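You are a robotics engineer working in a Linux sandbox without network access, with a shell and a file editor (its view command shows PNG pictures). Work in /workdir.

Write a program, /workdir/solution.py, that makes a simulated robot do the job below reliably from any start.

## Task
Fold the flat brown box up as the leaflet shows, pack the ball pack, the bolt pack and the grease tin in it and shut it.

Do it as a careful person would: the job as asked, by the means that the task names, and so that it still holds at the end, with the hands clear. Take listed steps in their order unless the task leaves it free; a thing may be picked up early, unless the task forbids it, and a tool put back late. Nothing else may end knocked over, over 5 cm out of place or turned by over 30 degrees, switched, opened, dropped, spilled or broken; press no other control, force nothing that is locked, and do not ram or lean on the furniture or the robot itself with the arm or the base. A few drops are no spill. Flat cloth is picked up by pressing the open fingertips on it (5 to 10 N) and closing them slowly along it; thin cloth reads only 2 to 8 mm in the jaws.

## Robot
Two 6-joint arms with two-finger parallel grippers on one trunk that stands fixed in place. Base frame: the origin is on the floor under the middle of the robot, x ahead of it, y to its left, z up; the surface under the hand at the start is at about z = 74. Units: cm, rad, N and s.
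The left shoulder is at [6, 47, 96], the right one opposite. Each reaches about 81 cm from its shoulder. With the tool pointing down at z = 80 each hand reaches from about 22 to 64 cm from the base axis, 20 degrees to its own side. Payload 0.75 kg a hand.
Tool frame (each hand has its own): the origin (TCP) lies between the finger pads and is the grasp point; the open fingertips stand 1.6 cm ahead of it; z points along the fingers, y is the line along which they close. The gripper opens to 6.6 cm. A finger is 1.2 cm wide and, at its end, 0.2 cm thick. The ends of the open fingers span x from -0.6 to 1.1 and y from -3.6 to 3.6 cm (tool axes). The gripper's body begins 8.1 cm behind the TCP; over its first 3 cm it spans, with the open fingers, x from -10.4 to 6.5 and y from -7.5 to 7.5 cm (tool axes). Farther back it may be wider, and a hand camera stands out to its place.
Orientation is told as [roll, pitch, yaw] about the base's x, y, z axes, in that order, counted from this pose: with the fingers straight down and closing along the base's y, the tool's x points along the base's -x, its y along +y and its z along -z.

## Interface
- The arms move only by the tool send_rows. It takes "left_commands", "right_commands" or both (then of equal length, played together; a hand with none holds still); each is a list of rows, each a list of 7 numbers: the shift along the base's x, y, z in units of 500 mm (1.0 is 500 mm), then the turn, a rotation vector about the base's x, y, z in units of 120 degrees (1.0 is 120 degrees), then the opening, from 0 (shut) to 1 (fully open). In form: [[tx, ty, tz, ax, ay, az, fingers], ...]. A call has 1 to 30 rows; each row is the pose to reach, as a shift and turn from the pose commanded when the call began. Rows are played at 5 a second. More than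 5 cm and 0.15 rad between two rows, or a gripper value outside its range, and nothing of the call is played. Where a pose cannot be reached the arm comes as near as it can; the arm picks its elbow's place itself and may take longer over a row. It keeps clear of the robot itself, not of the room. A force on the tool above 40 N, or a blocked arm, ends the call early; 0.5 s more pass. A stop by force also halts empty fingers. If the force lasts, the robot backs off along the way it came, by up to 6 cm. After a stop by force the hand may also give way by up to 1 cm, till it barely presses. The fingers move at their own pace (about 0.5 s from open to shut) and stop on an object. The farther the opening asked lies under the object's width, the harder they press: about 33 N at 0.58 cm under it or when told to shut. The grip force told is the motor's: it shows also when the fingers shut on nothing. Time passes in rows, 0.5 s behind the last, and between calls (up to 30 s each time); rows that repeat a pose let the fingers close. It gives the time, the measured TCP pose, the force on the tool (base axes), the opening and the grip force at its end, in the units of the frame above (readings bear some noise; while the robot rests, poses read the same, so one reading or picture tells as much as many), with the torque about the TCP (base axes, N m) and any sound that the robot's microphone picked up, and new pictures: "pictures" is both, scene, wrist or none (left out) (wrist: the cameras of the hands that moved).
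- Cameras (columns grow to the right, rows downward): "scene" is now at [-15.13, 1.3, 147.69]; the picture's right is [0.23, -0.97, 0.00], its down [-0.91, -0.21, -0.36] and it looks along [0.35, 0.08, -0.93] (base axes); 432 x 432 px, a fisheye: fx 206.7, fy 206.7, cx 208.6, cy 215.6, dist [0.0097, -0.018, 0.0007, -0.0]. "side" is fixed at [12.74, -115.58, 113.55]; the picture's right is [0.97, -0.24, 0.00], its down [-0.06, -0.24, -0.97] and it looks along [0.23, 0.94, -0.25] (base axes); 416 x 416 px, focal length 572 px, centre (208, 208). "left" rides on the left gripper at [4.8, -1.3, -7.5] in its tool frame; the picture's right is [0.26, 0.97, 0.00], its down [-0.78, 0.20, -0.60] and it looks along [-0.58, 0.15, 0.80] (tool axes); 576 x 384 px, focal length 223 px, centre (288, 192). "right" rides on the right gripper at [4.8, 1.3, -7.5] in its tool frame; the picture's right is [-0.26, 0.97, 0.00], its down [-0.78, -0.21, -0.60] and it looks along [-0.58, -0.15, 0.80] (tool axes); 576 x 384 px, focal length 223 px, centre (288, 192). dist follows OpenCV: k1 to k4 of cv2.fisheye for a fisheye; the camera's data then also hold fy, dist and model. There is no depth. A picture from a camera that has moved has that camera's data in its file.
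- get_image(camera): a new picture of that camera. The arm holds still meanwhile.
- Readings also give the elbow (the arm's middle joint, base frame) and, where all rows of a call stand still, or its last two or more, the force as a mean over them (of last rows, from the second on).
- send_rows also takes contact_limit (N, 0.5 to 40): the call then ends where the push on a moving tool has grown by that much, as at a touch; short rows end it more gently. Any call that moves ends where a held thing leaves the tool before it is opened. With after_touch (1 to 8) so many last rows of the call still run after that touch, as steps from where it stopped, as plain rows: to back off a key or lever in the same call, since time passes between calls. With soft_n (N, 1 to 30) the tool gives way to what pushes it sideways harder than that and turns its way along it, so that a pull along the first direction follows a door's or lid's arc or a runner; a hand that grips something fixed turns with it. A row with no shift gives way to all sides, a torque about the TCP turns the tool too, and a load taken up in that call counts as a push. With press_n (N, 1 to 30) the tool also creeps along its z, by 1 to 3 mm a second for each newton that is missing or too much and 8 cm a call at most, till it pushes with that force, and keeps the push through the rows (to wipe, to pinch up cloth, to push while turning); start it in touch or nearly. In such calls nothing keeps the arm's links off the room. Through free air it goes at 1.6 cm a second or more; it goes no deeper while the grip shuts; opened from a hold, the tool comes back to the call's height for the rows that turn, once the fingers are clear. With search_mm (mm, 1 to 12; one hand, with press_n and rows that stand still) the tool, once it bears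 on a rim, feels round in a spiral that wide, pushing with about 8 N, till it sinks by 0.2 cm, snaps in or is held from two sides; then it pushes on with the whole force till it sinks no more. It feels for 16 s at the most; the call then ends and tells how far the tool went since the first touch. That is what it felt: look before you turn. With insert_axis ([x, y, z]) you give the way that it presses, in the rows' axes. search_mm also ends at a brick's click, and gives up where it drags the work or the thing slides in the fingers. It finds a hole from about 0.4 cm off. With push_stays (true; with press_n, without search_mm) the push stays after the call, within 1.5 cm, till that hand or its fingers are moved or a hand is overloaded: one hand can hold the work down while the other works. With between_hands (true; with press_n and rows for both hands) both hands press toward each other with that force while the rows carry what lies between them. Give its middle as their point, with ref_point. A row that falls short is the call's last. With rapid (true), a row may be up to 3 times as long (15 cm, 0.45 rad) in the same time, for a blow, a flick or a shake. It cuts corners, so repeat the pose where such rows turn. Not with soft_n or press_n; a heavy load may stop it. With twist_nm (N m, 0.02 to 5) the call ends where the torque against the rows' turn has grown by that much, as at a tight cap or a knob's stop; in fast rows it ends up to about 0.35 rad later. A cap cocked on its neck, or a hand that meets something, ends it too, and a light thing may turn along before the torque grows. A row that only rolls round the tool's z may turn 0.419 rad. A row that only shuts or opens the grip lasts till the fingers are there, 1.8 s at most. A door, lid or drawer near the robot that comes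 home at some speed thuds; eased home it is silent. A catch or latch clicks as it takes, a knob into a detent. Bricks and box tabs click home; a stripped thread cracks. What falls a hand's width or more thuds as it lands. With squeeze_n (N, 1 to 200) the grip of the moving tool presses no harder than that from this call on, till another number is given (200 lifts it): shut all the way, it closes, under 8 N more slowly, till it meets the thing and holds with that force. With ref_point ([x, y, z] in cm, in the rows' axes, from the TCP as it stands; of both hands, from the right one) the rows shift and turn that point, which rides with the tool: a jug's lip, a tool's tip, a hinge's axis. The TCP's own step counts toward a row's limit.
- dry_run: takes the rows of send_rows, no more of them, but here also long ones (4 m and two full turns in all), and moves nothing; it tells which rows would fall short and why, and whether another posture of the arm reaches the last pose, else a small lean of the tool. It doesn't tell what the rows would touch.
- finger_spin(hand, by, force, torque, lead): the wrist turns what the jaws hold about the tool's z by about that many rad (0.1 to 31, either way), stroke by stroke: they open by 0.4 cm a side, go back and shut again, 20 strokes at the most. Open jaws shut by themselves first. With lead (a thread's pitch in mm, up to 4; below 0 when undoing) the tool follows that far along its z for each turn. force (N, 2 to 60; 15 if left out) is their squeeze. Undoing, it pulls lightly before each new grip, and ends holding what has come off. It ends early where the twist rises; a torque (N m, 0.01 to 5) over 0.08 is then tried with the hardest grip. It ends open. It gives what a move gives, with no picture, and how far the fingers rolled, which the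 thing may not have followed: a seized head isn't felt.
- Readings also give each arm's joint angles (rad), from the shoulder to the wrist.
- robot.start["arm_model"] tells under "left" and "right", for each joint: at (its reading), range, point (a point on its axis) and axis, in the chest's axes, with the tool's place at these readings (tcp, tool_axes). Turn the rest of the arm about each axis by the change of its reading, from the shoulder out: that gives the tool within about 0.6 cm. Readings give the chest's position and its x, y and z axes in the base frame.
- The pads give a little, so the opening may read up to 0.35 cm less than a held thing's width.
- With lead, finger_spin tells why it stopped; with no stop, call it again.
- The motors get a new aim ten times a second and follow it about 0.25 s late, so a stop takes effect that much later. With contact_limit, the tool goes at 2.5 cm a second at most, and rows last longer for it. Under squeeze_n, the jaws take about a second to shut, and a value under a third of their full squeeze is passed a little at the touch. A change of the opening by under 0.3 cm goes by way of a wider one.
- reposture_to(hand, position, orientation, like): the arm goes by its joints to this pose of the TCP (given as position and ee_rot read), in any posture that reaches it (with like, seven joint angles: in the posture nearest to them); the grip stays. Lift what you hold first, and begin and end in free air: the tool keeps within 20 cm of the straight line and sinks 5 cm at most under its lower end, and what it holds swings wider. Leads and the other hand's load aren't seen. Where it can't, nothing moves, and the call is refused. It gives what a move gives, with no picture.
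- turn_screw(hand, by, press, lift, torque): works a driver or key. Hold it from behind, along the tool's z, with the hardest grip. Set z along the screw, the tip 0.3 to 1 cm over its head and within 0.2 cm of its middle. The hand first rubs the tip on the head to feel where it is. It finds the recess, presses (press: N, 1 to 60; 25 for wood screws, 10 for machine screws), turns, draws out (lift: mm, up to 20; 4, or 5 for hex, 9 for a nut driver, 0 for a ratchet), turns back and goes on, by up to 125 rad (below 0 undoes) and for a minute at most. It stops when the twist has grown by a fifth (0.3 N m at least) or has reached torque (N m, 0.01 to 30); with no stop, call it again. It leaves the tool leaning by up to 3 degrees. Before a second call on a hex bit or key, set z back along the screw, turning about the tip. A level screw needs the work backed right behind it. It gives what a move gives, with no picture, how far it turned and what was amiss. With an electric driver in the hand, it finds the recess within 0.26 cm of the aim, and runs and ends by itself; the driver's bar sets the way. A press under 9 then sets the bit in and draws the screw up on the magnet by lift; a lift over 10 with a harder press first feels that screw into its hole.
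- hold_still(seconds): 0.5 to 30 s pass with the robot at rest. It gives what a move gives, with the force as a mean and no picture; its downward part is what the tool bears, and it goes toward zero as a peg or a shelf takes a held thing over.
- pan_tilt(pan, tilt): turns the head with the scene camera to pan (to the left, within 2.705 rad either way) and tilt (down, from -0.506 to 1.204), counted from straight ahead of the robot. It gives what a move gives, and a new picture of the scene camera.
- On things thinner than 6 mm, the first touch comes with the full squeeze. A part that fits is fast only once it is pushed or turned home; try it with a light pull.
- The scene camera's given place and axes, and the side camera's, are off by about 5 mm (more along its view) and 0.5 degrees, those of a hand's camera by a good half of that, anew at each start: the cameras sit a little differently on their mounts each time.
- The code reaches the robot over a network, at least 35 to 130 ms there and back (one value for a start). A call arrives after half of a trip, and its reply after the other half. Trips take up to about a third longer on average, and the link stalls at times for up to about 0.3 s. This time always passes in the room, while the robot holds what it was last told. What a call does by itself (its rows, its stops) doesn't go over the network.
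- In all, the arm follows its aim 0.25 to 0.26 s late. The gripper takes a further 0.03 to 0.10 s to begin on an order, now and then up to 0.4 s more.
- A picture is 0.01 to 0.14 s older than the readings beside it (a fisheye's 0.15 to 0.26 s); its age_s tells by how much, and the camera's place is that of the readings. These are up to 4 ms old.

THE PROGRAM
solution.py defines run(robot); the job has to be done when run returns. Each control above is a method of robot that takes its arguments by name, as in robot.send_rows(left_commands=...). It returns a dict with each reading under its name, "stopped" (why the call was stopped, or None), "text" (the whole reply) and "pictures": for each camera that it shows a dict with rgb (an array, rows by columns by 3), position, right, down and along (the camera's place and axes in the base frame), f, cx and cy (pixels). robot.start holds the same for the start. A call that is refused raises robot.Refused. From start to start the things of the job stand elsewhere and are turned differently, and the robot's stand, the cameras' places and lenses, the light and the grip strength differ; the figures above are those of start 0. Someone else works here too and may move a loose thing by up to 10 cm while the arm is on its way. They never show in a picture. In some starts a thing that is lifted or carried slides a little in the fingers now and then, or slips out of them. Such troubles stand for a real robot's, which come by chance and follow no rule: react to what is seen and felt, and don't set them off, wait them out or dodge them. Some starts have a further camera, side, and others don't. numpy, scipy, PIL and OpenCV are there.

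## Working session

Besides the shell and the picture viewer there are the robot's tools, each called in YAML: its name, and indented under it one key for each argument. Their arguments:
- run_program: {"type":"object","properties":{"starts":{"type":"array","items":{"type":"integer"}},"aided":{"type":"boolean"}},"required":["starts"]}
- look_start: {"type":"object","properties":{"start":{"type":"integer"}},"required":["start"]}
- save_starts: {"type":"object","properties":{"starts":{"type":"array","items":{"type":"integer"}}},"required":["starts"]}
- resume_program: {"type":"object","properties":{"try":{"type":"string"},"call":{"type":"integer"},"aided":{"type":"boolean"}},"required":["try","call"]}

Start 0 reads:
clock: 0.0
left_position: [42.79, 35.08, 102.0]
left_ee_rot: [0.007, 0.016, -0.002]
left_ft_force: [-0.4, -0.1, 1.2]
left_moment: [0.0, 0.02, -0.01]
left_grip_width: 6.58
left_finger_force: 0.0
left_joint angles: [0.314, 0.11, 0.0, 1.567, -0.002, 1.484, 0.312]
left_elbow: [15.01, 43.96, 125.47]
right_position: [34.18, -8.31, 98.67]
right_ee_rot: [-0.017, 0.014, 0.007]
right_ft_force: [0.6, 0.2, 0.2]
right_moment: [-0.01, -0.01, 0.0]
right_grip_width: 6.6
right_finger_force: 0.0
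right_joint angles: [0.941, 0.449, 0.0, 1.183, 0.0, 1.534, 0.934]
right_elbow: [16.81, -32.06, 120.07]
chest position: [-0.0, 0.0, 96.01]
chest axes: [[1.0, 0.0, 0.0], [0.0, 1.0, 0.0], [0.0, 0.0, 1.0]]
head pan, tilt: [0.23, 1.201]
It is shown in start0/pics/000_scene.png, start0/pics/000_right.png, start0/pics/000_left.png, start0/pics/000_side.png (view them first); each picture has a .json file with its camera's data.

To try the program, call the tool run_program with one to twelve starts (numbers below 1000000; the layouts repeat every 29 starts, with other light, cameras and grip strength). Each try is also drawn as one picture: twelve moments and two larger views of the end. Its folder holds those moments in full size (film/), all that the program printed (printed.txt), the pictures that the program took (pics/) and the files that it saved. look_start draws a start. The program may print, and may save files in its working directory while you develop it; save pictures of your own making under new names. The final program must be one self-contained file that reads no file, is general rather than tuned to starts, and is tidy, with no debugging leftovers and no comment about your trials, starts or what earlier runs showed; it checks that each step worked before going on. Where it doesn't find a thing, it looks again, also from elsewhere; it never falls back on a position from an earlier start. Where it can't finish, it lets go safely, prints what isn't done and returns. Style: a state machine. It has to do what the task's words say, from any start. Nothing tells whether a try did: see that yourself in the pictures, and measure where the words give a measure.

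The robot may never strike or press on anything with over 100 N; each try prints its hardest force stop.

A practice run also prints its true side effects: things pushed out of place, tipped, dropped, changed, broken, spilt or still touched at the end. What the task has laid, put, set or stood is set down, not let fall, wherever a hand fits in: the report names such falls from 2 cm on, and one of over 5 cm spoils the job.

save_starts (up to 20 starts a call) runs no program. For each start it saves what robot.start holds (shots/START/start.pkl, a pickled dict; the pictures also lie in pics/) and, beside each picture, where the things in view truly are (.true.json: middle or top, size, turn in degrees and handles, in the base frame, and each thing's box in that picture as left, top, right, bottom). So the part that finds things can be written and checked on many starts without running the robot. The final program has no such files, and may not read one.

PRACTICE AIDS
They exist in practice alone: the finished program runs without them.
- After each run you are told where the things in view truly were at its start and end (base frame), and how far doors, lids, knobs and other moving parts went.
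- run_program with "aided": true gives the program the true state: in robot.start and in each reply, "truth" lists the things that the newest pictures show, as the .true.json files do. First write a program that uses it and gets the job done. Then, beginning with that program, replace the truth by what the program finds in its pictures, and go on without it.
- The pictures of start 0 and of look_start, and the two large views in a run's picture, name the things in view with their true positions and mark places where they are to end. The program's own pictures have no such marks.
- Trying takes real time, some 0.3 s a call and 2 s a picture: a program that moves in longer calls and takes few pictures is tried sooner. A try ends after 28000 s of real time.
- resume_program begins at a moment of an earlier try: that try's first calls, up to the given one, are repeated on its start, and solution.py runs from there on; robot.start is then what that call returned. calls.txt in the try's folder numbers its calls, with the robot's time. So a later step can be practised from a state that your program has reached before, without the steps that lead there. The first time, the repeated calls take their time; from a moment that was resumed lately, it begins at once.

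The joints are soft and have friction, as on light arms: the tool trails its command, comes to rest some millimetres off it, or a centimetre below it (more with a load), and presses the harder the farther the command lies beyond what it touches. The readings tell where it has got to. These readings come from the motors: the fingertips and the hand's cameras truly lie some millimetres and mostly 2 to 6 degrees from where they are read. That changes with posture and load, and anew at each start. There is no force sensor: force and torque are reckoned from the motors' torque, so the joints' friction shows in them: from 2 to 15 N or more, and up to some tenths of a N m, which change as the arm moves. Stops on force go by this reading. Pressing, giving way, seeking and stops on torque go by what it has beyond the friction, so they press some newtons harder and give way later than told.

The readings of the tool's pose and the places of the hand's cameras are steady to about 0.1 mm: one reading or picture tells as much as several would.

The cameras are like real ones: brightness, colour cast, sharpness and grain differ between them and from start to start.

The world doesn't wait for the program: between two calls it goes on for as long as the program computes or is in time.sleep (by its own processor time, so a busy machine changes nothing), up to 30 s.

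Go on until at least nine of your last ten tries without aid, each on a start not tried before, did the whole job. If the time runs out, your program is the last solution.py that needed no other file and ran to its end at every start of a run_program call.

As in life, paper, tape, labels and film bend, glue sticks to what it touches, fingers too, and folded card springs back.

```bash
cd /workdir; ls -laR . | head -50; cat start0/pics/*.json; nproc; free -g; python3 --version
```

```text
.:
total 16
drwxr-xr-x  4 agent agent 4096 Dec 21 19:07 .
drwxr-xr-x 22 root  root  4096 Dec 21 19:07 ..
drwxr-xr-x  2 agent agent 4096 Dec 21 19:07 pics
drwxr-xr-x  3 agent agent 4096 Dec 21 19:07 start0

./pics:
total 8
drwxr-xr-x 2 agent agent 4096 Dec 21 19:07 .
drwxr-xr-x 4 agent agent 4096 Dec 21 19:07 ..

./start0:
total 12
drwxr-xr-x 3 agent agent 4096 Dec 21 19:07 .
drwxr-xr-x 4 agent agent 4096 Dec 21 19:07 ..
drwxr-xr-x 2 agent agent 4096 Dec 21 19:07 pics

./start0/pics:
total 1092
drwxr-xr-x 2 agent agent   4096 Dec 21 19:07 .
drwxr-xr-x 3 agent agent   4096 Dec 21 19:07 ..
-rw-r--r-- 1 agent agent    196 Jan  1  1970 000_left.json
-rw-r--r-- 1 agent agent 263286 Jan  1  1970 000_left.png
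-rw-r--r-- 1 agent agent    195 Jan  1  1970 000_right.json
-rw-r--r-- 1 agent agent 322633 Jan  1  1970 000_right.png
-rw-r--r-- 1 agent agent    267 Jan  1  1970 000_scene.json
-rw-r--r-- 1 agent agent 243417 Jan  1  1970 000_scene.png
-rw-r--r-- 1 agent agent    196 Jan  1  1970 000_side.json
-rw-r--r-- 1 agent agent 255971 Jan  1  1970 000_side.png
{"position": [38.14, 33.71, 109.45], "right": [-0.2528, 0.9675, 0.0115], "down": [0.7865, 0.1987, 0.5847], "along": [0.5635, 0.1569, -0.8111], "f": 223.1, "cx": 288.0, "cy": 192.0, "age_s": 0.022}{"position": [29.44, -6.96, 106.16], "right": [0.25, 0.968, -0.0214], "down": [0.7853, -0.1898, 0.5893], "along": [0.5664, -0.1641, -0.8076], "f": 223.1, "cx": 288.0, "cy": 192.0, "age_s": 0.046}{"position": [-15.13, 1.3, 147.69], "right": [0.2284, -0.9736, 0.0], "down": [-0.9074, -0.2129, -0.3624], "along": [0.3528, 0.0828, -0.932], "f": 206.7, "cx": 208.6, "cy": 215.6, "fy": 206.7, "dist": [0.0097, -0.018, 0.0007, -0.0], "model": "fisheye", "age_s": 0.256}{"position": [12.74, -115.58, 113.55], "right": [0.9712, -0.2382, 0.0], "down": [-0.059, -0.2404, -0.9689], "along": [0.2308, 0.941, -0.2476], "f": 571.5, "cx": 208.0, "cy": 208.0, "age_s": 0.104}2
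               total        used        free      shared  buff/cache   available
Mem:               3           0           3           0           0           3
Swap:              0           0           0
Python 3.13.15
```

View /workdir/start0/pics/000_scene.png

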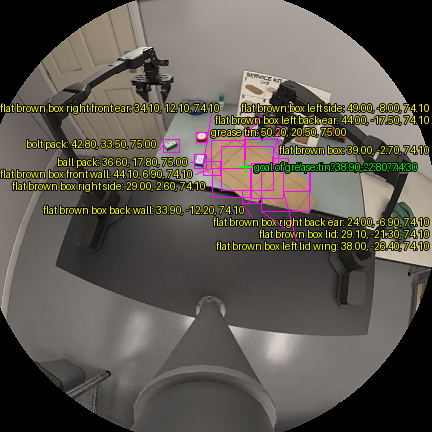

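View /workdir/start0/pics/000_right.png

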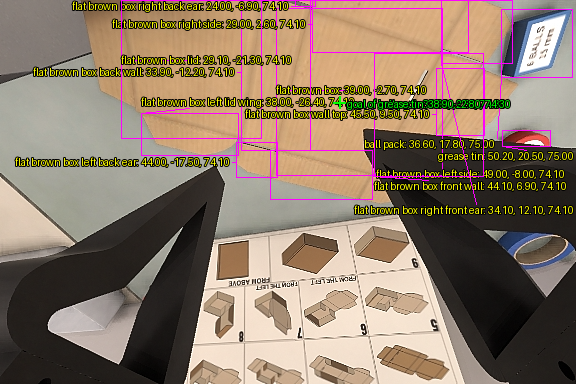

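View /workdir/start0/pics/000_left.png

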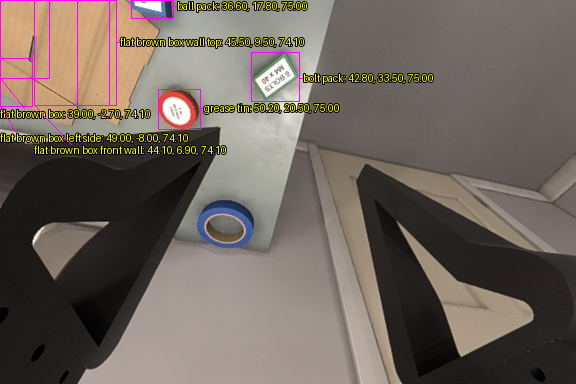

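View /workdir/start0/pics/000_side.png

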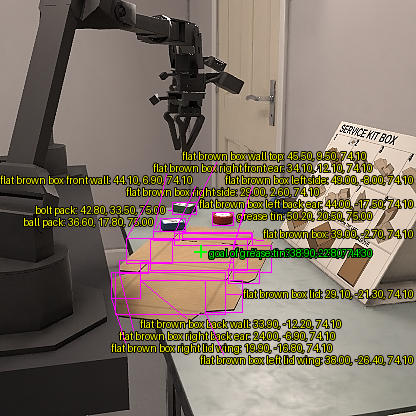

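save_starts:
  starts: [0,1,2,3,4,5,6,7,8,9,10,11,12,13,14,15,16,17,18,19]

```text
shots/0: start.pkl, pics/000_scene.true.json, pics/000_right.true.json, pics/000_left.true.json, pics/000_side.true.json
shots/1: start.pkl, pics/000_scene.true.json, pics/000_right.true.json, pics/000_left.true.json, pics/000_side.true.json
shots/2: start.pkl, pics/000_scene.true.json, pics/000_right.true.json, pics/000_left.true.json, pics/000_side.true.json
shots/3: start.pkl, pics/000_scene.true.json, pics/000_right.true.json, pics/000_left.true.json, pics/000_side.true.json
shots/4: start.pkl, pics/000_scene.true.json, pics/000_right.true.json, pics/000_left.true.json, pics/000_side.true.json
shots/5: start.pkl, pics/000_scene.true.json, pics/000_right.true.json, pics/000_left.true.json, pics/000_side.true.json
shots/6: start.pkl, pics/000_scene.true.json, pics/000_right.true.json, pics/000_left.true.json, pics/000_side.true.json
shots/7: start.pkl, pics/000_scene.true.json, pics/000_right.true.json, pics/000_left.true.json, pics/000_side.true.json
shots/8: start.pkl, pics/000_scene.true.json, pics/000_right.true.json, pics/000_left.true.json, pics/000_side.true.json
shots/9: start.pkl, pics/000_scene.true.json, pics/000_right.true.json, pics/000_left.true.json, pics/000_side.true.json
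shots/10: start.pkl, pics/000_scene.true.json, pics/000_right.true.json, pics/000_left.true.json, pics/000_side.true.json
shots/11: start.pkl, pics/000_scene.true.json, pics/000_right.true.json, pics/000_left.true.json, pics/000_side.true.json
shots/12: start.pkl, pics/000_scene.true.json, pics/000_right.true.json, pics/000_left.true.json, pics/000_side.true.json
shots/13: start.pkl, pics/000_scene.true.json, pics/000_right.true.json, pics/000_left.true.json, pics/000_side.true.json
shots/14: start.pkl, pics/000_scene.true.json, pics/000_right.true.json, pics/000_left.true.json, pics/000_side.true.json
shots/15: start.pkl, pics/000_scene.true.json, pics/000_right.true.json, pics/000_left.true.json, pics/000_side.true.json
shots/16: start.pkl, pics/000_scene.true.json, pics/000_right.true.json, pics/000_left.true.json, pics/000_side.true.json
shots/17: start.pkl, pics/000_scene.true.json, pics/000_right.true.json, pics/000_left.true.json, pics/000_side.true.json
shots/18: start.pkl, pics/000_scene.true.json, pics/000_right.true.json, pics/000_left.true.json, pics/000_side.true.json
shots/19: start.pkl, pics/000_scene.true.json, pics/000_right.true.json, pics/000_left.true.json, pics/000_side.true.json
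```

```bash
cd /workdir; ls -R shots | head -40; cat shots/0/pics/*scene*.true.json
```

```text
shots:
0
1
10
11
12
13
14
15
16
17
18
19
2
3
4
5
6
7
8
9

shots/0:
pics
start.pkl

shots/0/pics:
000_left.json
000_left.png
000_left.true.json
000_right.json
000_right.png
000_right.true.json
000_scene.json
000_scene.png
000_scene.true.json
000_side.json
000_side.png
000_side.true.json

{"time_s": 0.0, "things": [{"name": "flat brown box", "centre": [39.0, -2.7, 74.1], "size": [17.3, 16.3, 0.3], "yaw": 152.0, "tilt": 0, "foot_top_z": [74.0, 74.3], "box": [221, 146, 273, 190]}, {"name": "ball pack", "centre": [36.6, 17.8, 75.0], "size": [5.4, 3.8, 2.0], "yaw": -179.0, "tilt": 0, "foot_top_z": [74.0, 76.0], "box": [194, 154, 206, 168]}, {"name": "flat brown box inside", "top": [38.9, -2.8, 74.3], "size": [14.6, 12.6], "yaw": 152.0}, {"name": "bolt pack", "centre": [42.8, 33.5, 75.0], "size": [5.6, 3.4, 2.0], "yaw": -44.0, "tilt": 0, "foot_top_z": [74.0, 76.0], "box": [163, 139, 179, 152]}, {"name": "grease tin", "centre": [50.2, 20.5, 75.0], "size": [5.4, 5.4, 2.1], "yaw": -164.0, "tilt": 0, "foot_top_z": [74.0, 76.1], "box": [196, 132, 207, 142]}, {"name": "flat brown box back wall", "centre": [33.9, -12.2, 74.1], "moves": "turns", "axis": [-0.88, 0.47, 0.0], "pivot": [35.2, -9.9, 74.1], "now": -0.0, "shut_open": [90.0, 0.0], "box": [251, 163, 283, 198]}, {"name": "flat brown box right back ear", "centre": [24.0, -6.9, 74.1], "handles": [[23.3, -9.1, 74.1]], "moves": "turns", "axis": [-0.88, 0.47, 0.0], "pivot": [25.3, -4.2, 74.1], "now": 0.0, "shut_open": [90.0, 0.0], "box": [242, 190, 261, 203]}, {"name": "flat brown box right side", "centre": [29.0, 2.6, 74.1], "moves": "turns", "axis": [0.47, 0.88, 0.0], "pivot": [31.4, 1.4, 74.1], "now": -0.0, "shut_open": [90.0, 0.0], "box":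 [212, 168, 250, 197]}, {"name": "flat brown box left back ear", "centre": [44.0, -17.5, 74.1], "handles": [[42.0, -19.0, 74.1]], "moves": "turns", "axis": [-0.88, 0.47, 0.0], "pivot": [45.4, -14.9, 74.1], "now": 0.0, "shut_open": [90.0, 0.0], "box": [272, 158, 288, 171]}, {"name": "flat brown box lid", "centre": [29.1, -21.3, 74.1], "moves": "turns", "axis": [-0.88, 0.47, 0.0], "pivot": [32.7, -14.6, 74.1], "now": -0.0, "shut_open": [90.0, 0.0], "box": [261, 171, 309, 211]}, {"name": "flat brown box left side", "centre": [49.0, -8.0, 74.1], "moves": "turns", "axis": [-0.47, -0.88, 0.0], "pivot": [46.7, -6.7, 74.1], "now": -0.0, "shut_open": [90.0, 0.0], "box": [244, 139, 278, 165]}, {"name": "flat brown box right lid wing", "centre": [19.9, -16.8, 74.1], "handles": [[17.9, -17.1, 74.1]], "moves": "turns", "axis": [0.47, 0.88, 0.0], "pivot": [21.9, -17.5, 74.1], "now": 0.0, "shut_open": [90.0, 0.0]}, {"name": "flat brown box left lid wing", "centre": [38.0, -26.4, 74.1], "handles": [[38.9, -28.3, 74.1]], "moves": "turns", "axis": [-0.47, -0.88, 0.0], "pivot": [36.3, -25.2, 74.1], "now": 0.0, "shut_open": [90.0, 0.0], "box": [283, 171, 310, 191]}, {"name": "flat brown box front wall", "centre": [44.1, 6.9, 74.1], "moves": "turns", "axis": [0.88, -0.47, 0.0], "pivot": [42.9, 4.5, 74.1], "now": -0.0, "shut_open": [90.0, 0.0], "box": [211, 140, 245, 168]}, {"name": "flat brown box right front ear", "centre": [34.1, 12.1, 74.1], "handles": [[35.5, 13.9, 74.1]], "moves": "turns", "axis": [0.88, -0.47, 0.0], "pivot": [32.7, 9.6, 74.1], "now": -0.0, "shut_open": [90.0, 0.0], "box": [203, 161, 220, 175]}, {"name": "flat brown box wall top", "centre": [45.5, 9.5, 74.1], "moves": "turns", "axis": [0.88, -0.47, 0.0], "pivot": [45.3, 9.2, 74.1], "now": -0.0, "shut_open": [90.0, 0.0]}]}
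```

```bash
cd /workdir; python3 -c "
import pickle
s=pickle.load(open('shots/0/start.pkl','rb'))
for k,v in s.items():
    if k=='pictures':
        for c,p in v.items(): print(c,{a:(b.shape if a=='rgb' else b) for a,b in p.items()})
    else: print(k,':',v)
"
python3 - <<'E'
import json,glob
for i in range(20):
    d={}
    for f in glob.glob(f'/workdir/shots/{i}/pics/*.true.json'):
        for t in json.load(open(f))['things']: d[t['name']]=t
    if i==0:
        for k,t in d.items(): print(t)
    print(i,[(n[:6],d[n]['centre'][:3],d[n]['size'],d[n]['yaw']) for n in ['flat brown box','ball pack','bolt pack','grease tin'] if n in d], len(d))
E
pip list 2>/dev/null
```

```text
stopped : None
text : clock: 0.0
left_position: [42.79, 35.08, 102.0]
left_ee_rot: [0.007, 0.016, -0.002]
left_ft_force: [-0.4, -0.1, 1.2]
left_moment: [0.0, 0.02, -0.01]
left_grip_width: 6.58
left_finger_force: 0.0
left_joint angles: [0.314, 0.11, 0.0, 1.567, -0.002, 1.484, 0.312]
left_elbow: [15.01, 43.96, 125.47]
right_position: [34.18, -8.31, 98.67]
right_ee_rot: [-0.017, 0.014, 0.007]
right_ft_force: [0.6, 0.2, 0.2]
right_moment: [-0.01, -0.01, 0.0]
right_grip_width: 6.6
right_finger_force: 0.0
right_joint angles: [0.941, 0.449, 0.0, 1.183, 0.0, 1.534, 0.934]
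right_elbow: [16.81, -32.06, 120.07]
chest position: [-0.0, 0.0, 96.01]
chest axes: [[1.0, 0.0, 0.0], [0.0, 1.0, 0.0], [0.0, 0.0, 1.0]]
head pan, tilt: [0.23, 1.201]
clock : 0.0
left_position : [42.79, 35.08, 102.0]
left_ee_rot : [0.007, 0.016, -0.002]
left_ft_force : [-0.4, -0.1, 1.2]
left_moment : [0.0, 0.02, -0.01]
left_grip_width : 6.58
left_finger_force : 0.0
left_joint angles : [0.314, 0.11, 0.0, 1.567, -0.002, 1.484, 0.312]
left_elbow : [15.01, 43.96, 125.47]
right_position : [34.18, -8.31, 98.67]
right_ee_rot : [-0.017, 0.014, 0.007]
right_ft_force : [0.6, 0.2, 0.2]
right_moment : [-0.01, -0.01, 0.0]
right_grip_width : 6.6
right_finger_force : 0.0
right_joint angles : [0.941, 0.449, 0.0, 1.183, 0.0, 1.534, 0.934]
right_elbow : [16.81, -32.06, 120.07]
chest position : [-0.0, 0.0, 96.01]
chest axes : [[1.0, 0.0, 0.0], [0.0, 1.0, 0.0], [0.0, 0.0, 1.0]]
head pan, tilt : [0.23, 1.201]
scene {'position': array([-15.13,   1.3 , 147.69]), 'right': array([ 0.2284, -0.9736,  0.    ]), 'down': array([-0.9074, -0.2129, -0.3624]), 'along': array([ 0.3528,  0.0828, -0.932 ]), 'f': 206.7, 'cx': 208.6, 'cy': 215.6, 'fy': 206.7, 'dist': array([ 0.0097, -0.018 ,  0.0007, -0.    ]), 'model': 'fisheye', 'age_s': 0.256, 'rgb': (432, 432, 3)}
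right {'position': array([ 29.44,  -6.96, 106.16]), 'right': array([ 0.25  ,  0.968 , -0.0214]), 'down': array([ 0.7853, -0.1898,  0.5893]), 'along': array([ 0.5664, -0.1641, -0.8076]), 'f': 223.1, 'cx': 288.0, 'cy': 192.0, 'age_s': 0.046, 'rgb': (384, 576, 3)}
left {'position': array([ 38.14,  33.71, 109.45]), 'right': array([-0.2528,  0.9675,  0.0115]), 'down': array([0.7865, 0.1987, 0.5847]), 'along': array([ 0.5635,  0.1569, -0.8111]), 'f': 223.1, 'cx': 288.0, 'cy': 192.0, 'age_s': 0.022, 'rgb': (384, 576, 3)}
side {'position': array([  12.74, -115.58,  113.55]), 'right': array([ 0.9712, -0.2382,  0.    ]), 'down': array([-0.059 , -0.2404, -0.9689]), 'along': array([ 0.2308,  0.941 , -0.2476]), 'f': 571.5, 'cx': 208.0, 'cy': 208.0, 'age_s': 0.104, 'rgb': (416, 416, 3)}
arm_model : {'left': {'at': [0.31503, 0.1103, 0.0, 1.56713, -0.00209, 1.48283, 0.31224], 'range': [[-3.05433, 3.05433], [-1.81514, 1.22173], [0.0, 0.0], [0.03491, 3.10669], [-3.05433, 3.05433], [-1.8326, 2.19911], [-3.05433, 3.05433]], 'point': [[6.0, 47.0, -4.8], [6.0, 47.0, 0.0], [6.0, 47.0, 0.0], [14.77, 44.14, 29.16], [33.68, 37.98, 27.03], [43.13, 34.9, 25.96], [42.95, 34.98, 15.49]], 'axis': [[0.0, 0.0, -1.0], [0.3098, 0.9508, 0.0], [0.0, 0.0, 0.0], [0.3098, 0.9508, 0.0], [-0.9454, 0.3081, 0.1066], [0.3101, 0.9507, 0.0021], [0.0172, -0.0078, 0.9998]], 'slides': [False, False, False, False, False, False, False], 'tcp': [42.79, 35.06, 5.99], 'tool_axes': [[-0.9999, 0.0021, 0.0165], [0.0022, 1.0, 0.0078], [-0.0164, 0.0078, -0.9998]]}, 'right': {'at': [0.94073, 0.44872, 0.0, 1.18246, 0.00087, 1.53327, 0.93305], 'range': [[-3.05433, 3.05433], [-1.81514, 1.22173], [0.0, 0.0], [0.03491, 3.10669], [-3.05433, 3.05433], [-1.8326, 2.19911], [-3.05433, 3.05433]], 'point': [[6.0, -47.0, -4.81], [6.0, -47.0, 0.0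], [6.0, -47.0, 0.0], [16.83, -32.15, 24.45], [28.59, -16.02, 23.24], [34.47, -7.95, 22.64], [34.32, -8.14, 12.17]], 'axis': [[0.0, 0.0, 1.0], [-0.808, 0.5891, 0.0], [0.0, 0.0, 0.0], [-0.808, 0.5891, 0.0], [0.5881, 0.8066, -0.0604], [-0.808, 0.5892, 0.0008], [-0.0142, -0.018, -0.9997]], 'slides': [False, False, False, False, False, False, False], 'tcp': [34.19, -8.31, 2.67], 'tool_axes': [[-0.9999, -0.0067, 0.0135], [-0.007, 0.9998, -0.0179], [-0.0134, -0.018, -0.9997]]}}
{'name': 'flat brown box', 'centre': [39.0, -2.7, 74.1], 'size': [17.3, 16.3, 0.3], 'yaw': 152.0, 'tilt': 0, 'foot_top_z': [74.0, 74.3], 'box': [0, 0, 49, 78]}
{'name': 'ball pack', 'centre': [36.6, 17.8, 75.0], 'size': [5.4, 3.8, 2.0], 'yaw': -179.0, 'tilt': 0, 'foot_top_z': [74.0, 76.0], 'box': [131, 0, 173, 18]}
{'name': 'flat brown box inside', 'top': [38.9, -2.8, 74.3], 'size': [14.6, 12.6], 'yaw': 152.0}
{'name': 'bolt pack', 'centre': [42.8, 33.5, 75.0], 'size': [5.6, 3.4, 2.0], 'yaw': -44.0, 'tilt': 0, 'foot_top_z': [74.0, 76.0], 'box': [251, 52, 299, 101]}
{'name': 'grease tin', 'centre': [50.2, 20.5, 75.0], 'size': [5.4, 5.4, 2.1], 'yaw': -164.0, 'tilt': 0, 'foot_top_z': [74.0, 76.1], 'box': [158, 89, 200, 129]}
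{'name': 'flat brown box back wall', 'centre': [33.9, -12.2, 74.1], 'moves': 'turns', 'axis': [-0.88, 0.47, 0.0], 'pivot': [35.2, -9.9, 74.1], 'now': -0.0, 'shut_open': [90.0, 0.0]}
{'name': 'flat brown box right back ear', 'centre': [24.0, -6.9, 74.1], 'handles': [[23.3, -9.1, 74.1]], 'moves': 'turns', 'axis': [-0.88, 0.47, 0.0], 'pivot': [25.3, -4.2, 74.1], 'now': 0.0, 'shut_open': [90.0, 0.0]}
{'name': 'flat brown box right side', 'centre': [29.0, 2.6, 74.1], 'moves': 'turns', 'axis': [0.47, 0.88, 0.0], 'pivot': [31.4, 1.4, 74.1], 'now': -0.0, 'shut_open': [90.0, 0.0]}
{'name': 'flat brown box left back ear', 'centre': [44.0, -17.5, 74.1], 'handles': [[42.0, -19.0, 74.1]], 'moves': 'turns', 'axis': [-0.88, 0.47, 0.0], 'pivot': [45.4, -14.9, 74.1], 'now': 0.0, 'shut_open': [90.0, 0.0]}
{'name': 'flat brown box lid', 'centre': [29.1, -21.3, 74.1], 'moves': 'turns', 'axis': [-0.88, 0.47, 0.0], 'pivot': [32.7, -14.6, 74.1], 'now': -0.0, 'shut_open': [90.0, 0.0]}
{'name': 'flat brown box left side', 'centre': [49.0, -8.0, 74.1], 'moves': 'turns', 'axis': [-0.47, -0.88, 0.0], 'pivot': [46.7, -6.7, 74.1], 'now': -0.0, 'shut_open': [90.0, 0.0], 'box': [0, 58, 32, 106]}
{'name': 'flat brown box right lid wing', 'centre': [19.9, -16.8, 74.1], 'handles': [[17.9, -17.1, 74.1]], 'moves': 'turns', 'axis': [0.47, 0.88, 0.0], 'pivot': [21.9, -17.5, 74.1], 'now': 0.0, 'shut_open': [90.0, 0.0]}
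{'name': 'flat brown box left lid wing', 'centre': [38.0, -26.4, 74.1], 'handles': [[38.9, -28.3, 74.1]], 'moves': 'turns', 'axis': [-0.47, -0.88, 0.0], 'pivot': [36.3, -25.2, 74.1], 'now': 0.0, 'shut_open': [90.0, 0.0]}
{'name': 'flat brown box front wall', 'centre': [44.1, 6.9, 74.1], 'moves': 'turns', 'axis': [0.88, -0.47, 0.0], 'pivot': [42.9, 4.5, 74.1], 'now': -0.0, 'shut_open': [90.0, 0.0], 'box': [34, 0, 109, 105]}
{'name': 'flat brown box right front ear', 'centre': [34.1, 12.1, 74.1], 'handles': [[35.5, 13.9, 74.1]], 'moves': 'turns', 'axis': [0.88, -0.47, 0.0], 'pivot': [32.7, 9.6, 74.1], 'now': -0.0, 'shut_open': [90.0, 0.0]}
{'name': 'flat brown box wall top', 'centre': [45.5, 9.5, 74.1], 'moves': 'turns', 'axis': [0.88, -0.47, 0.0], 'pivot': [45.3, 9.2, 74.1], 'now': -0.0, 'shut_open': [90.0, 0.0], 'box': [77, 0, 116, 105]}
0 [('flat b', [39.0, -2.7, 74.1], [17.3, 16.3, 0.3], 152.0), ('ball p', [36.6, 17.8, 75.0], [5.4, 3.8, 2.0], -179.0), ('bolt p', [42.8, 33.5, 75.0], [5.6, 3.4, 2.0], -44.0), ('grease', [50.2, 20.5, 75.0], [5.4, 5.4, 2.1], -164.0)] 16
1 [('flat b', [38.9, -7.2, 74.1], [17.3, 16.3, 0.3], 154.0), ('ball p', [30.5, 18.0, 75.0], [5.4, 3.8, 2.0], -75.0), ('bolt p', [45.0, 20.7, 75.0], [5.6, 3.4, 2.0], -58.0), ('grease', [60.4, 14.5, 75.0], [5.4, 5.4, 2.1], -17.0)] 16
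2 [('flat b', [40.1, -5.7, 74.1], [17.3, 16.3, 0.3], -174.0), ('ball p', [46.1, 25.2, 75.0], [5.4, 3.8, 2.0], -84.0), ('bolt p', [58.5, 23.0, 75.0], [5.6, 3.4, 2.0], -61.0), ('grease', [33.4, 19.5, 75.0], [5.4, 5.4, 2.1], -3.0)] 16
3 [('flat b', [40.8, -5.9, 74.1], [17.3, 16.3, 0.3], 158.0), ('ball p', [30.8, 17.8, 75.0], [5.4, 3.8, 2.0], -58.0), ('bolt p', [51.4, 17.1, 75.0], [5.6, 3.4, 2.0], 53.0), ('grease', [49.5, 25.8, 75.0], [5.4, 5.4, 2.1], 107.0)] 16
4 [('flat b', [36.9, -10.9, 74.1], [17.3, 16.3, 0.3], 172.0), ('ball p', [32.3, 12.2, 75.0], [5.4, 3.8, 2.0], -5.0), ('bolt p', [45.7, 21.0, 75.0], [5.6, 3.4, 2.0], -79.0), ('grease', [52.1, 8.6, 75.0], [5.4, 5.4, 2.1], 5.0)] 16
5 [('flat b', [37.2, -16.6, 74.1], [17.3, 16.3, 0.3], -174.0), ('ball p', [29.7, 25.6, 75.0], [5.4, 3.8, 2.0], 98.0), ('bolt p', [53.2, 10.7, 75.0], [5.6, 3.4, 2.0], -98.0), ('grease', [42.9, 12.5, 75.0], [5.4, 5.4, 2.1], 4.0)] 16
6 [('flat b', [32.9, -7.3, 74.1], [17.3, 16.3, 0.3], -162.0), ('ball p', [29.6, 22.8, 75.0], [5.4, 3.8, 2.0], -41.0), ('bolt p', [44.5, 32.7, 75.0], [5.6, 3.4, 2.0], -11.0), ('grease', [44.0, 19.3, 75.0], [5.4, 5.4, 2.1], 49.0)] 16
7 [('flat b', [44.0, -11.6, 74.1], [17.3, 16.3, 0.3], -177.0), ('ball p', [36.9, 14.0, 75.0], [5.4, 3.8, 2.0], -167.0), ('bolt p', [49.2, 21.2, 75.0], [5.6, 3.4, 2.0], 132.0), ('grease', [59.3, 20.9, 75.0], [5.4, 5.4, 2.1], 164.0)] 16
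8 [('flat b', [36.0, -15.1, 74.1], [17.3, 16.3, 0.3], 176.0), ('ball p', [28.0, 9.9, 75.0], [5.4, 3.8, 2.0], -86.0), ('bolt p', [44.8, 10.4, 75.0], [5.6, 3.4, 2.0], -20.0), ('grease', [55.1, 8.5, 75.0], [5.4, 5.4, 2.1], -89.0)] 16
9 [('flat b', [38.0, -3.5, 74.1], [17.3, 16.3, 0.3], 160.0), ('ball p', [28.5, 35.3, 75.0], [5.4, 3.8, 2.0], 146.0), ('bolt p', [51.1, 26.3, 75.0], [5.6, 3.4, 2.0], 105.0), ('grease', [29.0, 19.8, 75.0], [5.4, 5.4, 2.1], -34.0)] 16
10 [('flat b', [37.2, -9.1, 74.1], [17.3, 16.3, 0.3], -178.0), ('ball p', [41.8, 13.8, 75.0], [5.4, 3.8, 2.0], -167.0), ('bolt p', [51.6, 19.8, 75.0], [5.6, 3.4, 2.0], 133.0), ('grease', [34.9, 24.9, 75.0], [5.4, 5.4, 2.1], 126.0)] 16
11 [('flat b', [44.0, -6.0, 74.1], [17.3, 16.3, 0.3], -174.0), ('ball p', [57.8, 27.9, 75.0], [5.4, 3.8, 2.0], -75.0), ('bolt p', [31.5, 25.0, 75.0], [5.6, 3.4, 2.0], -135.0), ('grease', [44.9, 22.2, 75.0], [5.4, 5.4, 2.1], -136.0)] 16
12 [('flat b', [43.5, -8.3, 74.1], [17.3, 16.3, 0.3], 174.0), ('ball p', [31.2, 21.9, 75.0], [5.4, 3.8, 2.0], -119.0), ('bolt p', [60.9, 26.4, 75.0], [5.6, 3.4, 2.0], 112.0), ('grease', [57.4, 13.7, 75.0], [5.4, 5.4, 2.1], 44.0)] 16
13 [('flat b', [44.3, -8.2, 74.1], [17.3, 16.3, 0.3], -166.0), ('ball p', [34.7, 23.8, 75.0], [5.4, 3.8, 2.0], -27.0), ('bolt p', [55.9, 14.5, 75.0], [5.6, 3.4, 2.0], 144.0), ('grease', [59.9, 22.9, 75.0], [5.4, 5.4, 2.1], 67.0)] 16
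14 [('flat b', [37.7, -11.0, 74.1], [17.3, 16.3, 0.3], 156.0), ('ball p', [54.6, 10.7, 75.0], [5.4, 3.8, 2.0], -11.0), ('bolt p', [31.2, 14.7, 75.0], [5.6, 3.4, 2.0], 140.0), ('grease', [40.7, 17.2, 75.0], [5.4, 5.4, 2.1], -151.0)] 16
15 [('flat b', [33.5, -17.1, 74.1], [17.3, 16.3, 0.3], -174.0), ('ball p', [32.1, 20.6, 75.0], [5.4, 3.8, 2.0], -69.0), ('bolt p', [40.2, 13.6, 75.0], [5.6, 3.4, 2.0], -43.0), ('grease', [45.3, 5.0, 75.0], [5.4, 5.4, 2.1], 168.0)] 16
16 [('flat b', [38.9, -12.9, 74.1], [17.3, 16.3, 0.3], 161.0), ('ball p', [31.4, 22.2, 75.0], [5.4, 3.8, 2.0], -155.0), ('bolt p', [39.8, 13.9, 75.0], [5.6, 3.4, 2.0], -10.0), ('grease', [52.7, 24.8, 75.0], [5.4, 5.4, 2.1], 113.0)] 16
17 [('flat b', [41.3, -7.7, 74.1], [17.3, 16.3, 0.3], -176.0), ('ball p', [38.9, 20.0, 75.0], [5.4, 3.8, 2.0], -5.0), ('bolt p', [43.9, 30.0, 75.0], [5.6, 3.4, 2.0], -43.0), ('grease', [56.6, 18.8, 75.0], [5.4, 5.4, 2.1], 65.0)] 16
18 [('flat b', [45.2, -8.1, 74.1], [17.3, 16.3, 0.3], -172.0), ('ball p', [33.9, 22.5, 75.0], [5.4, 3.8, 2.0], -78.0), ('bolt p', [39.7, 14.8, 75.0], [5.6, 3.4, 2.0], -101.0), ('grease', [61.4, 27.2, 75.0], [5.4, 5.4, 2.1], 112.0)] 16
19 [('flat b', [35.6, -15.1, 74.1], [17.3, 16.3, 0.3], 173.0), ('ball p', [59.4, 8.7, 75.0], [5.4, 3.8, 2.0], 121.0), ('bolt p', [30.0, 10.7, 75.0], [5.6, 3.4, 2.0], -87.0), ('grease', [41.0, 23.9, 75.0], [5.4, 5.4, 2.1], 159.0)] 16
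```

```bash
cd /workdir; mkdir -p v; python3 - <<'E'
from PIL import Image
W=Image.new('RGB',(432*4,432*3))
for i in range(12):
    W.paste(Image.open(f'shots/{i}/pics/000_scene.png').crop((108,40,360,292)).resize((432,432),Image.LANCZOS),((i%4)*432,(i//4)*432))
W.save('v/scenes.png')
Image.open('shots/0/pics/000_right.png').rotate(180).resize((1440,960),Image.LANCZOS).save('v/r0.png')
E
```

```text
(no output)
```

View /workdir/v/scenes.png

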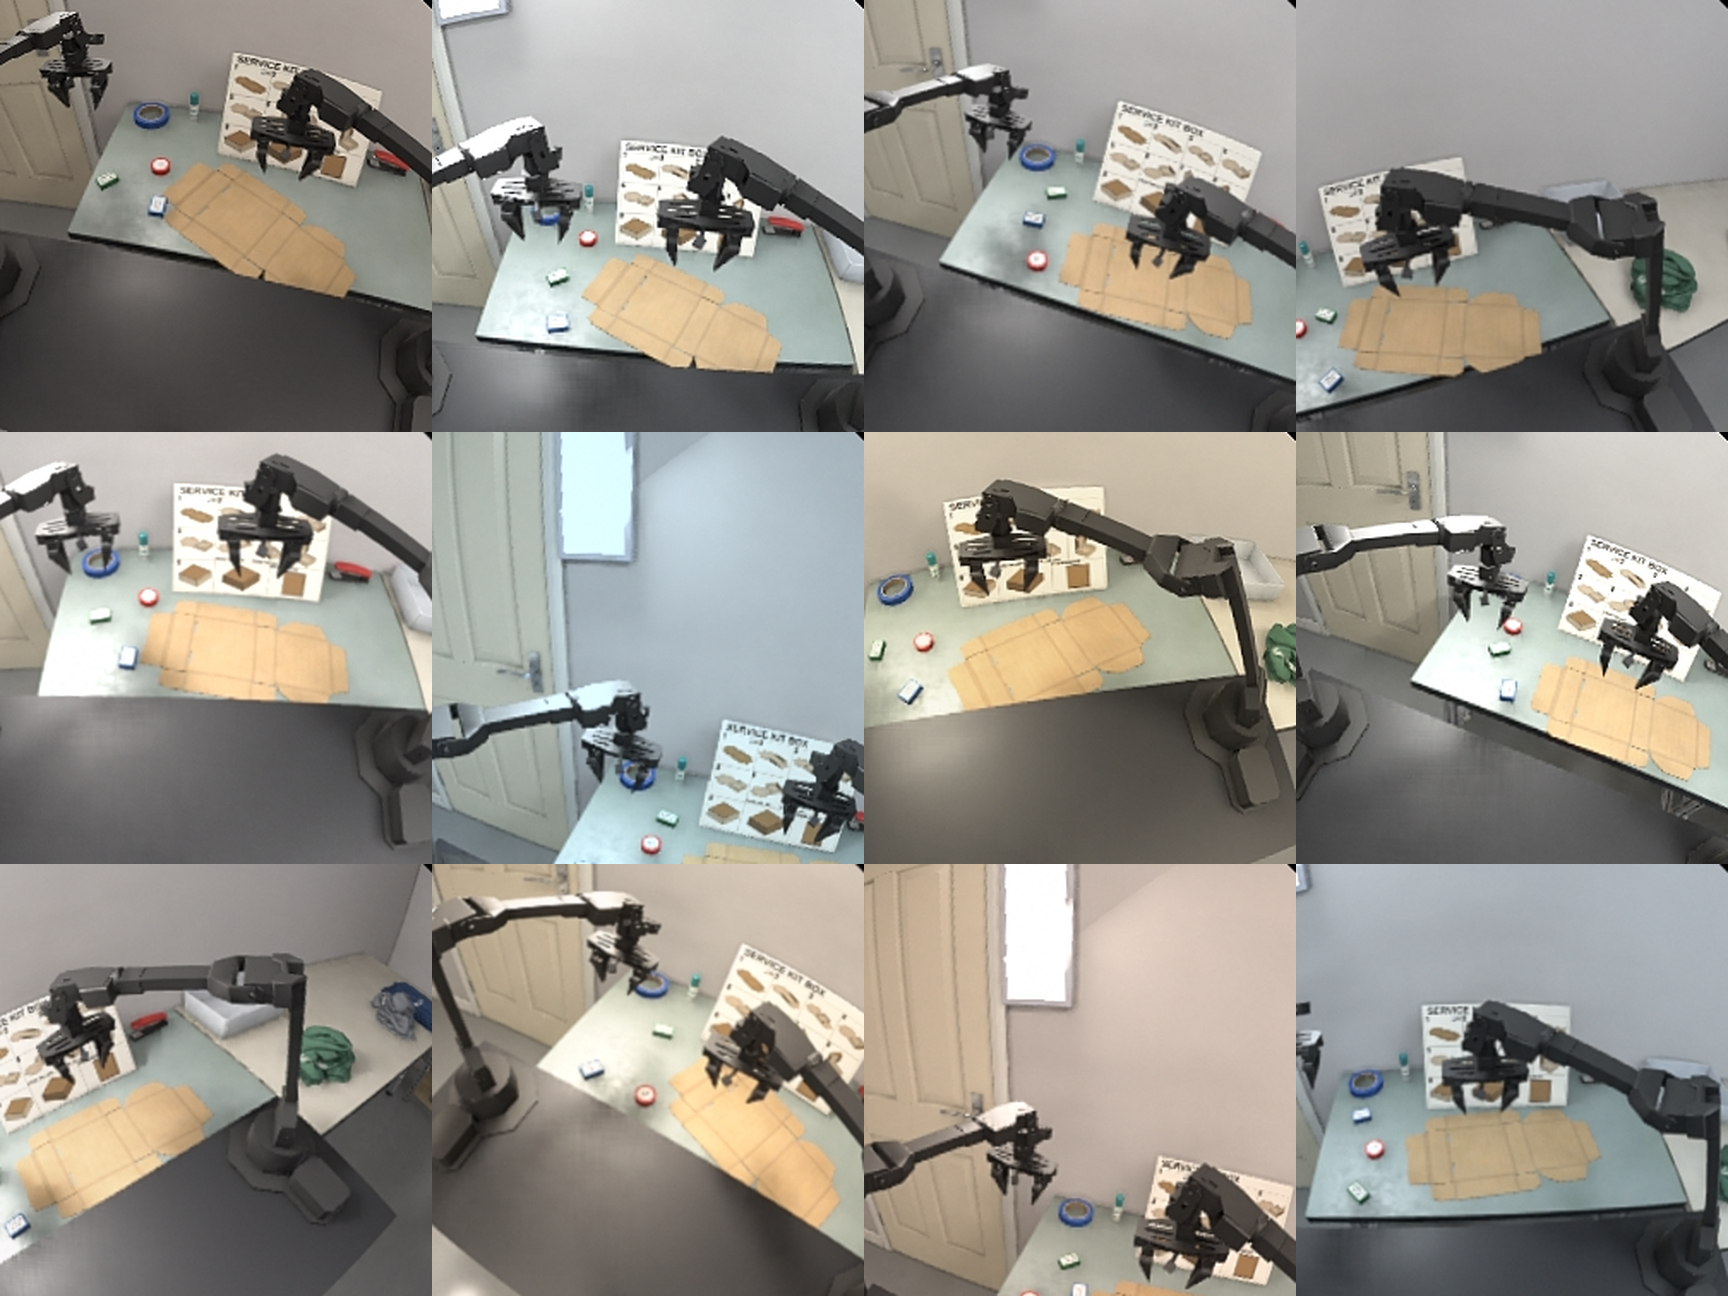

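View /workdir/v/r0.png

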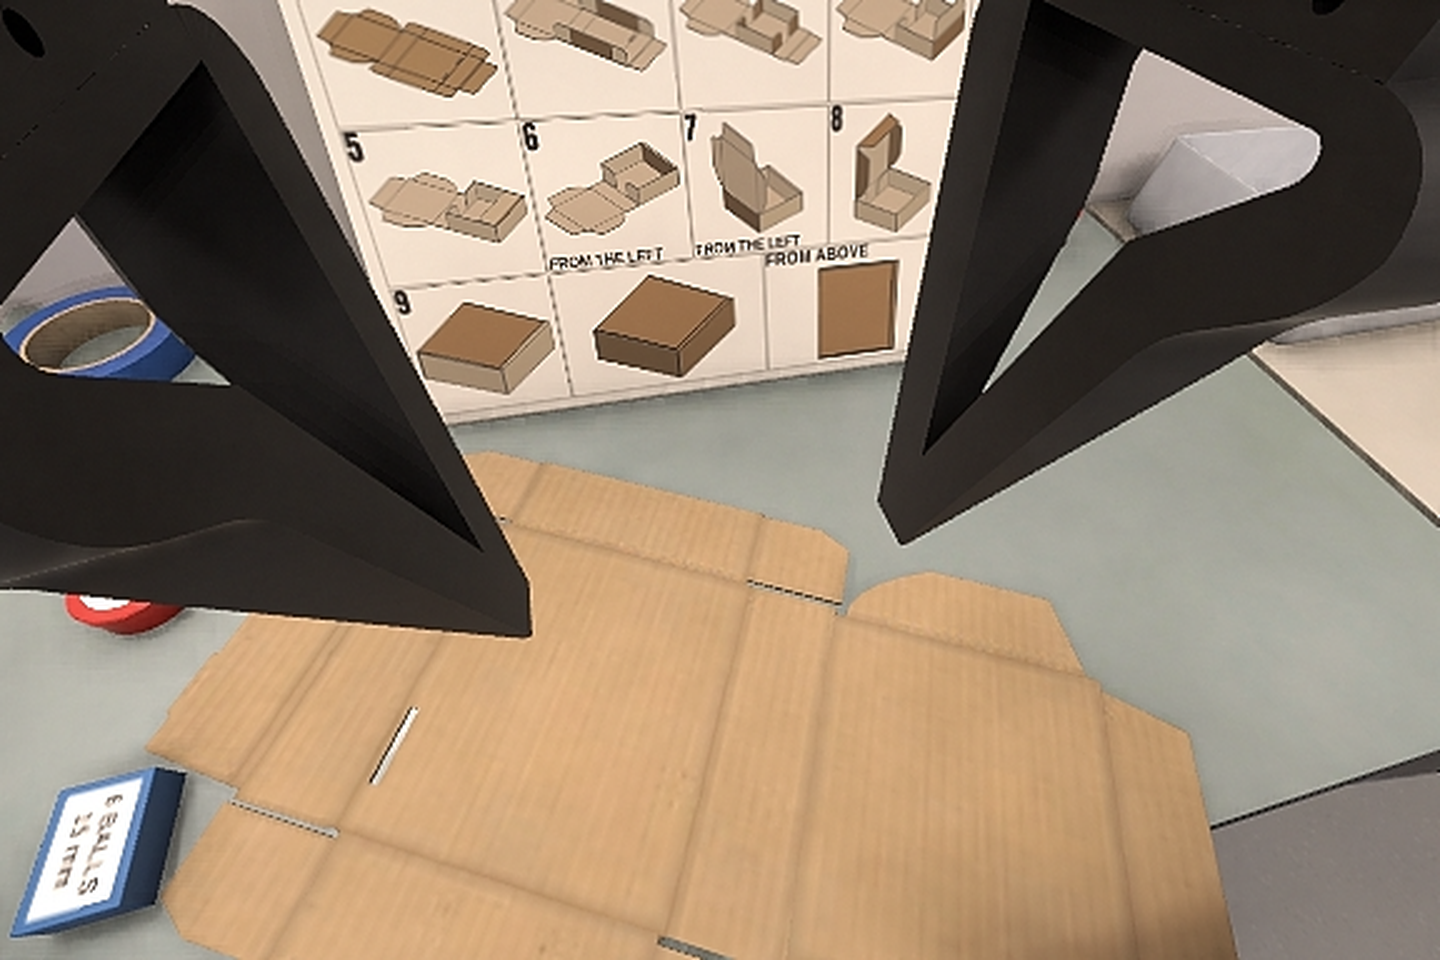

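```bash
cd /workdir; cat > solution.py <<'E'
import numpy as np, json
from scipy.spatial.transform import Rotation as R
def run(robot):
    s=robot.start
    cmd={h:[np.array(s[h+'_position']),R.from_euler('xyz',s[h+'_ee_rot'])] for h in('left','right')}
    def move(h,p,rpy,g=1.0,pics='wrist'):
        p0,r0=cmd[h]; r1=R.from_euler('xyz',rpy)
        d=np.array(p)-p0; rv=(r1*r0.inv()).as_rotvec()
        n=int(max(2,np.ceil(np.linalg.norm(d)/3),np.ceil(np.linalg.norm(rv)/0.12)))
        rows=[list(d*i/n/50)+list(rv*i/n/(2*np.pi/3))+[g] for i in range(1,n+1)]
        rows+=[rows[-1]]
        r=robot.send_rows(**{h+'_commands':rows},pictures=pics)
        cmd[h]=[np.array(p,float),r1]
        print(h,p,rpy); print(r['text']); print([k for k in r])
        if 'truth' in r:
            for t in r['truth']: print(t)
        return r
    move('right',[50,-14,100],[0,-0.6,0])
    move('right',[56,-6,98],[0,-0.5,0])
    move('right',[56,-18,98],[0,-0.5,0])
    move('right',[56,-6,92],[0,-0.5,0])
    move('right',[56,-18,92],[0,-0.5,0])
    move('right',[34,-24,92],[0,0.3,0])
    move('right',[36,-8,92],[0,0.3,0])
    move('right',[34,-35,100],[0,0.0,0])
    move('left',[42,10,90],[0,0.3,0],pics='both')
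    move('left',[40,35,100],[0,0.0,0],pics='both')
    robot.get_image(camera='side')
E
```

```text
(no output)
```

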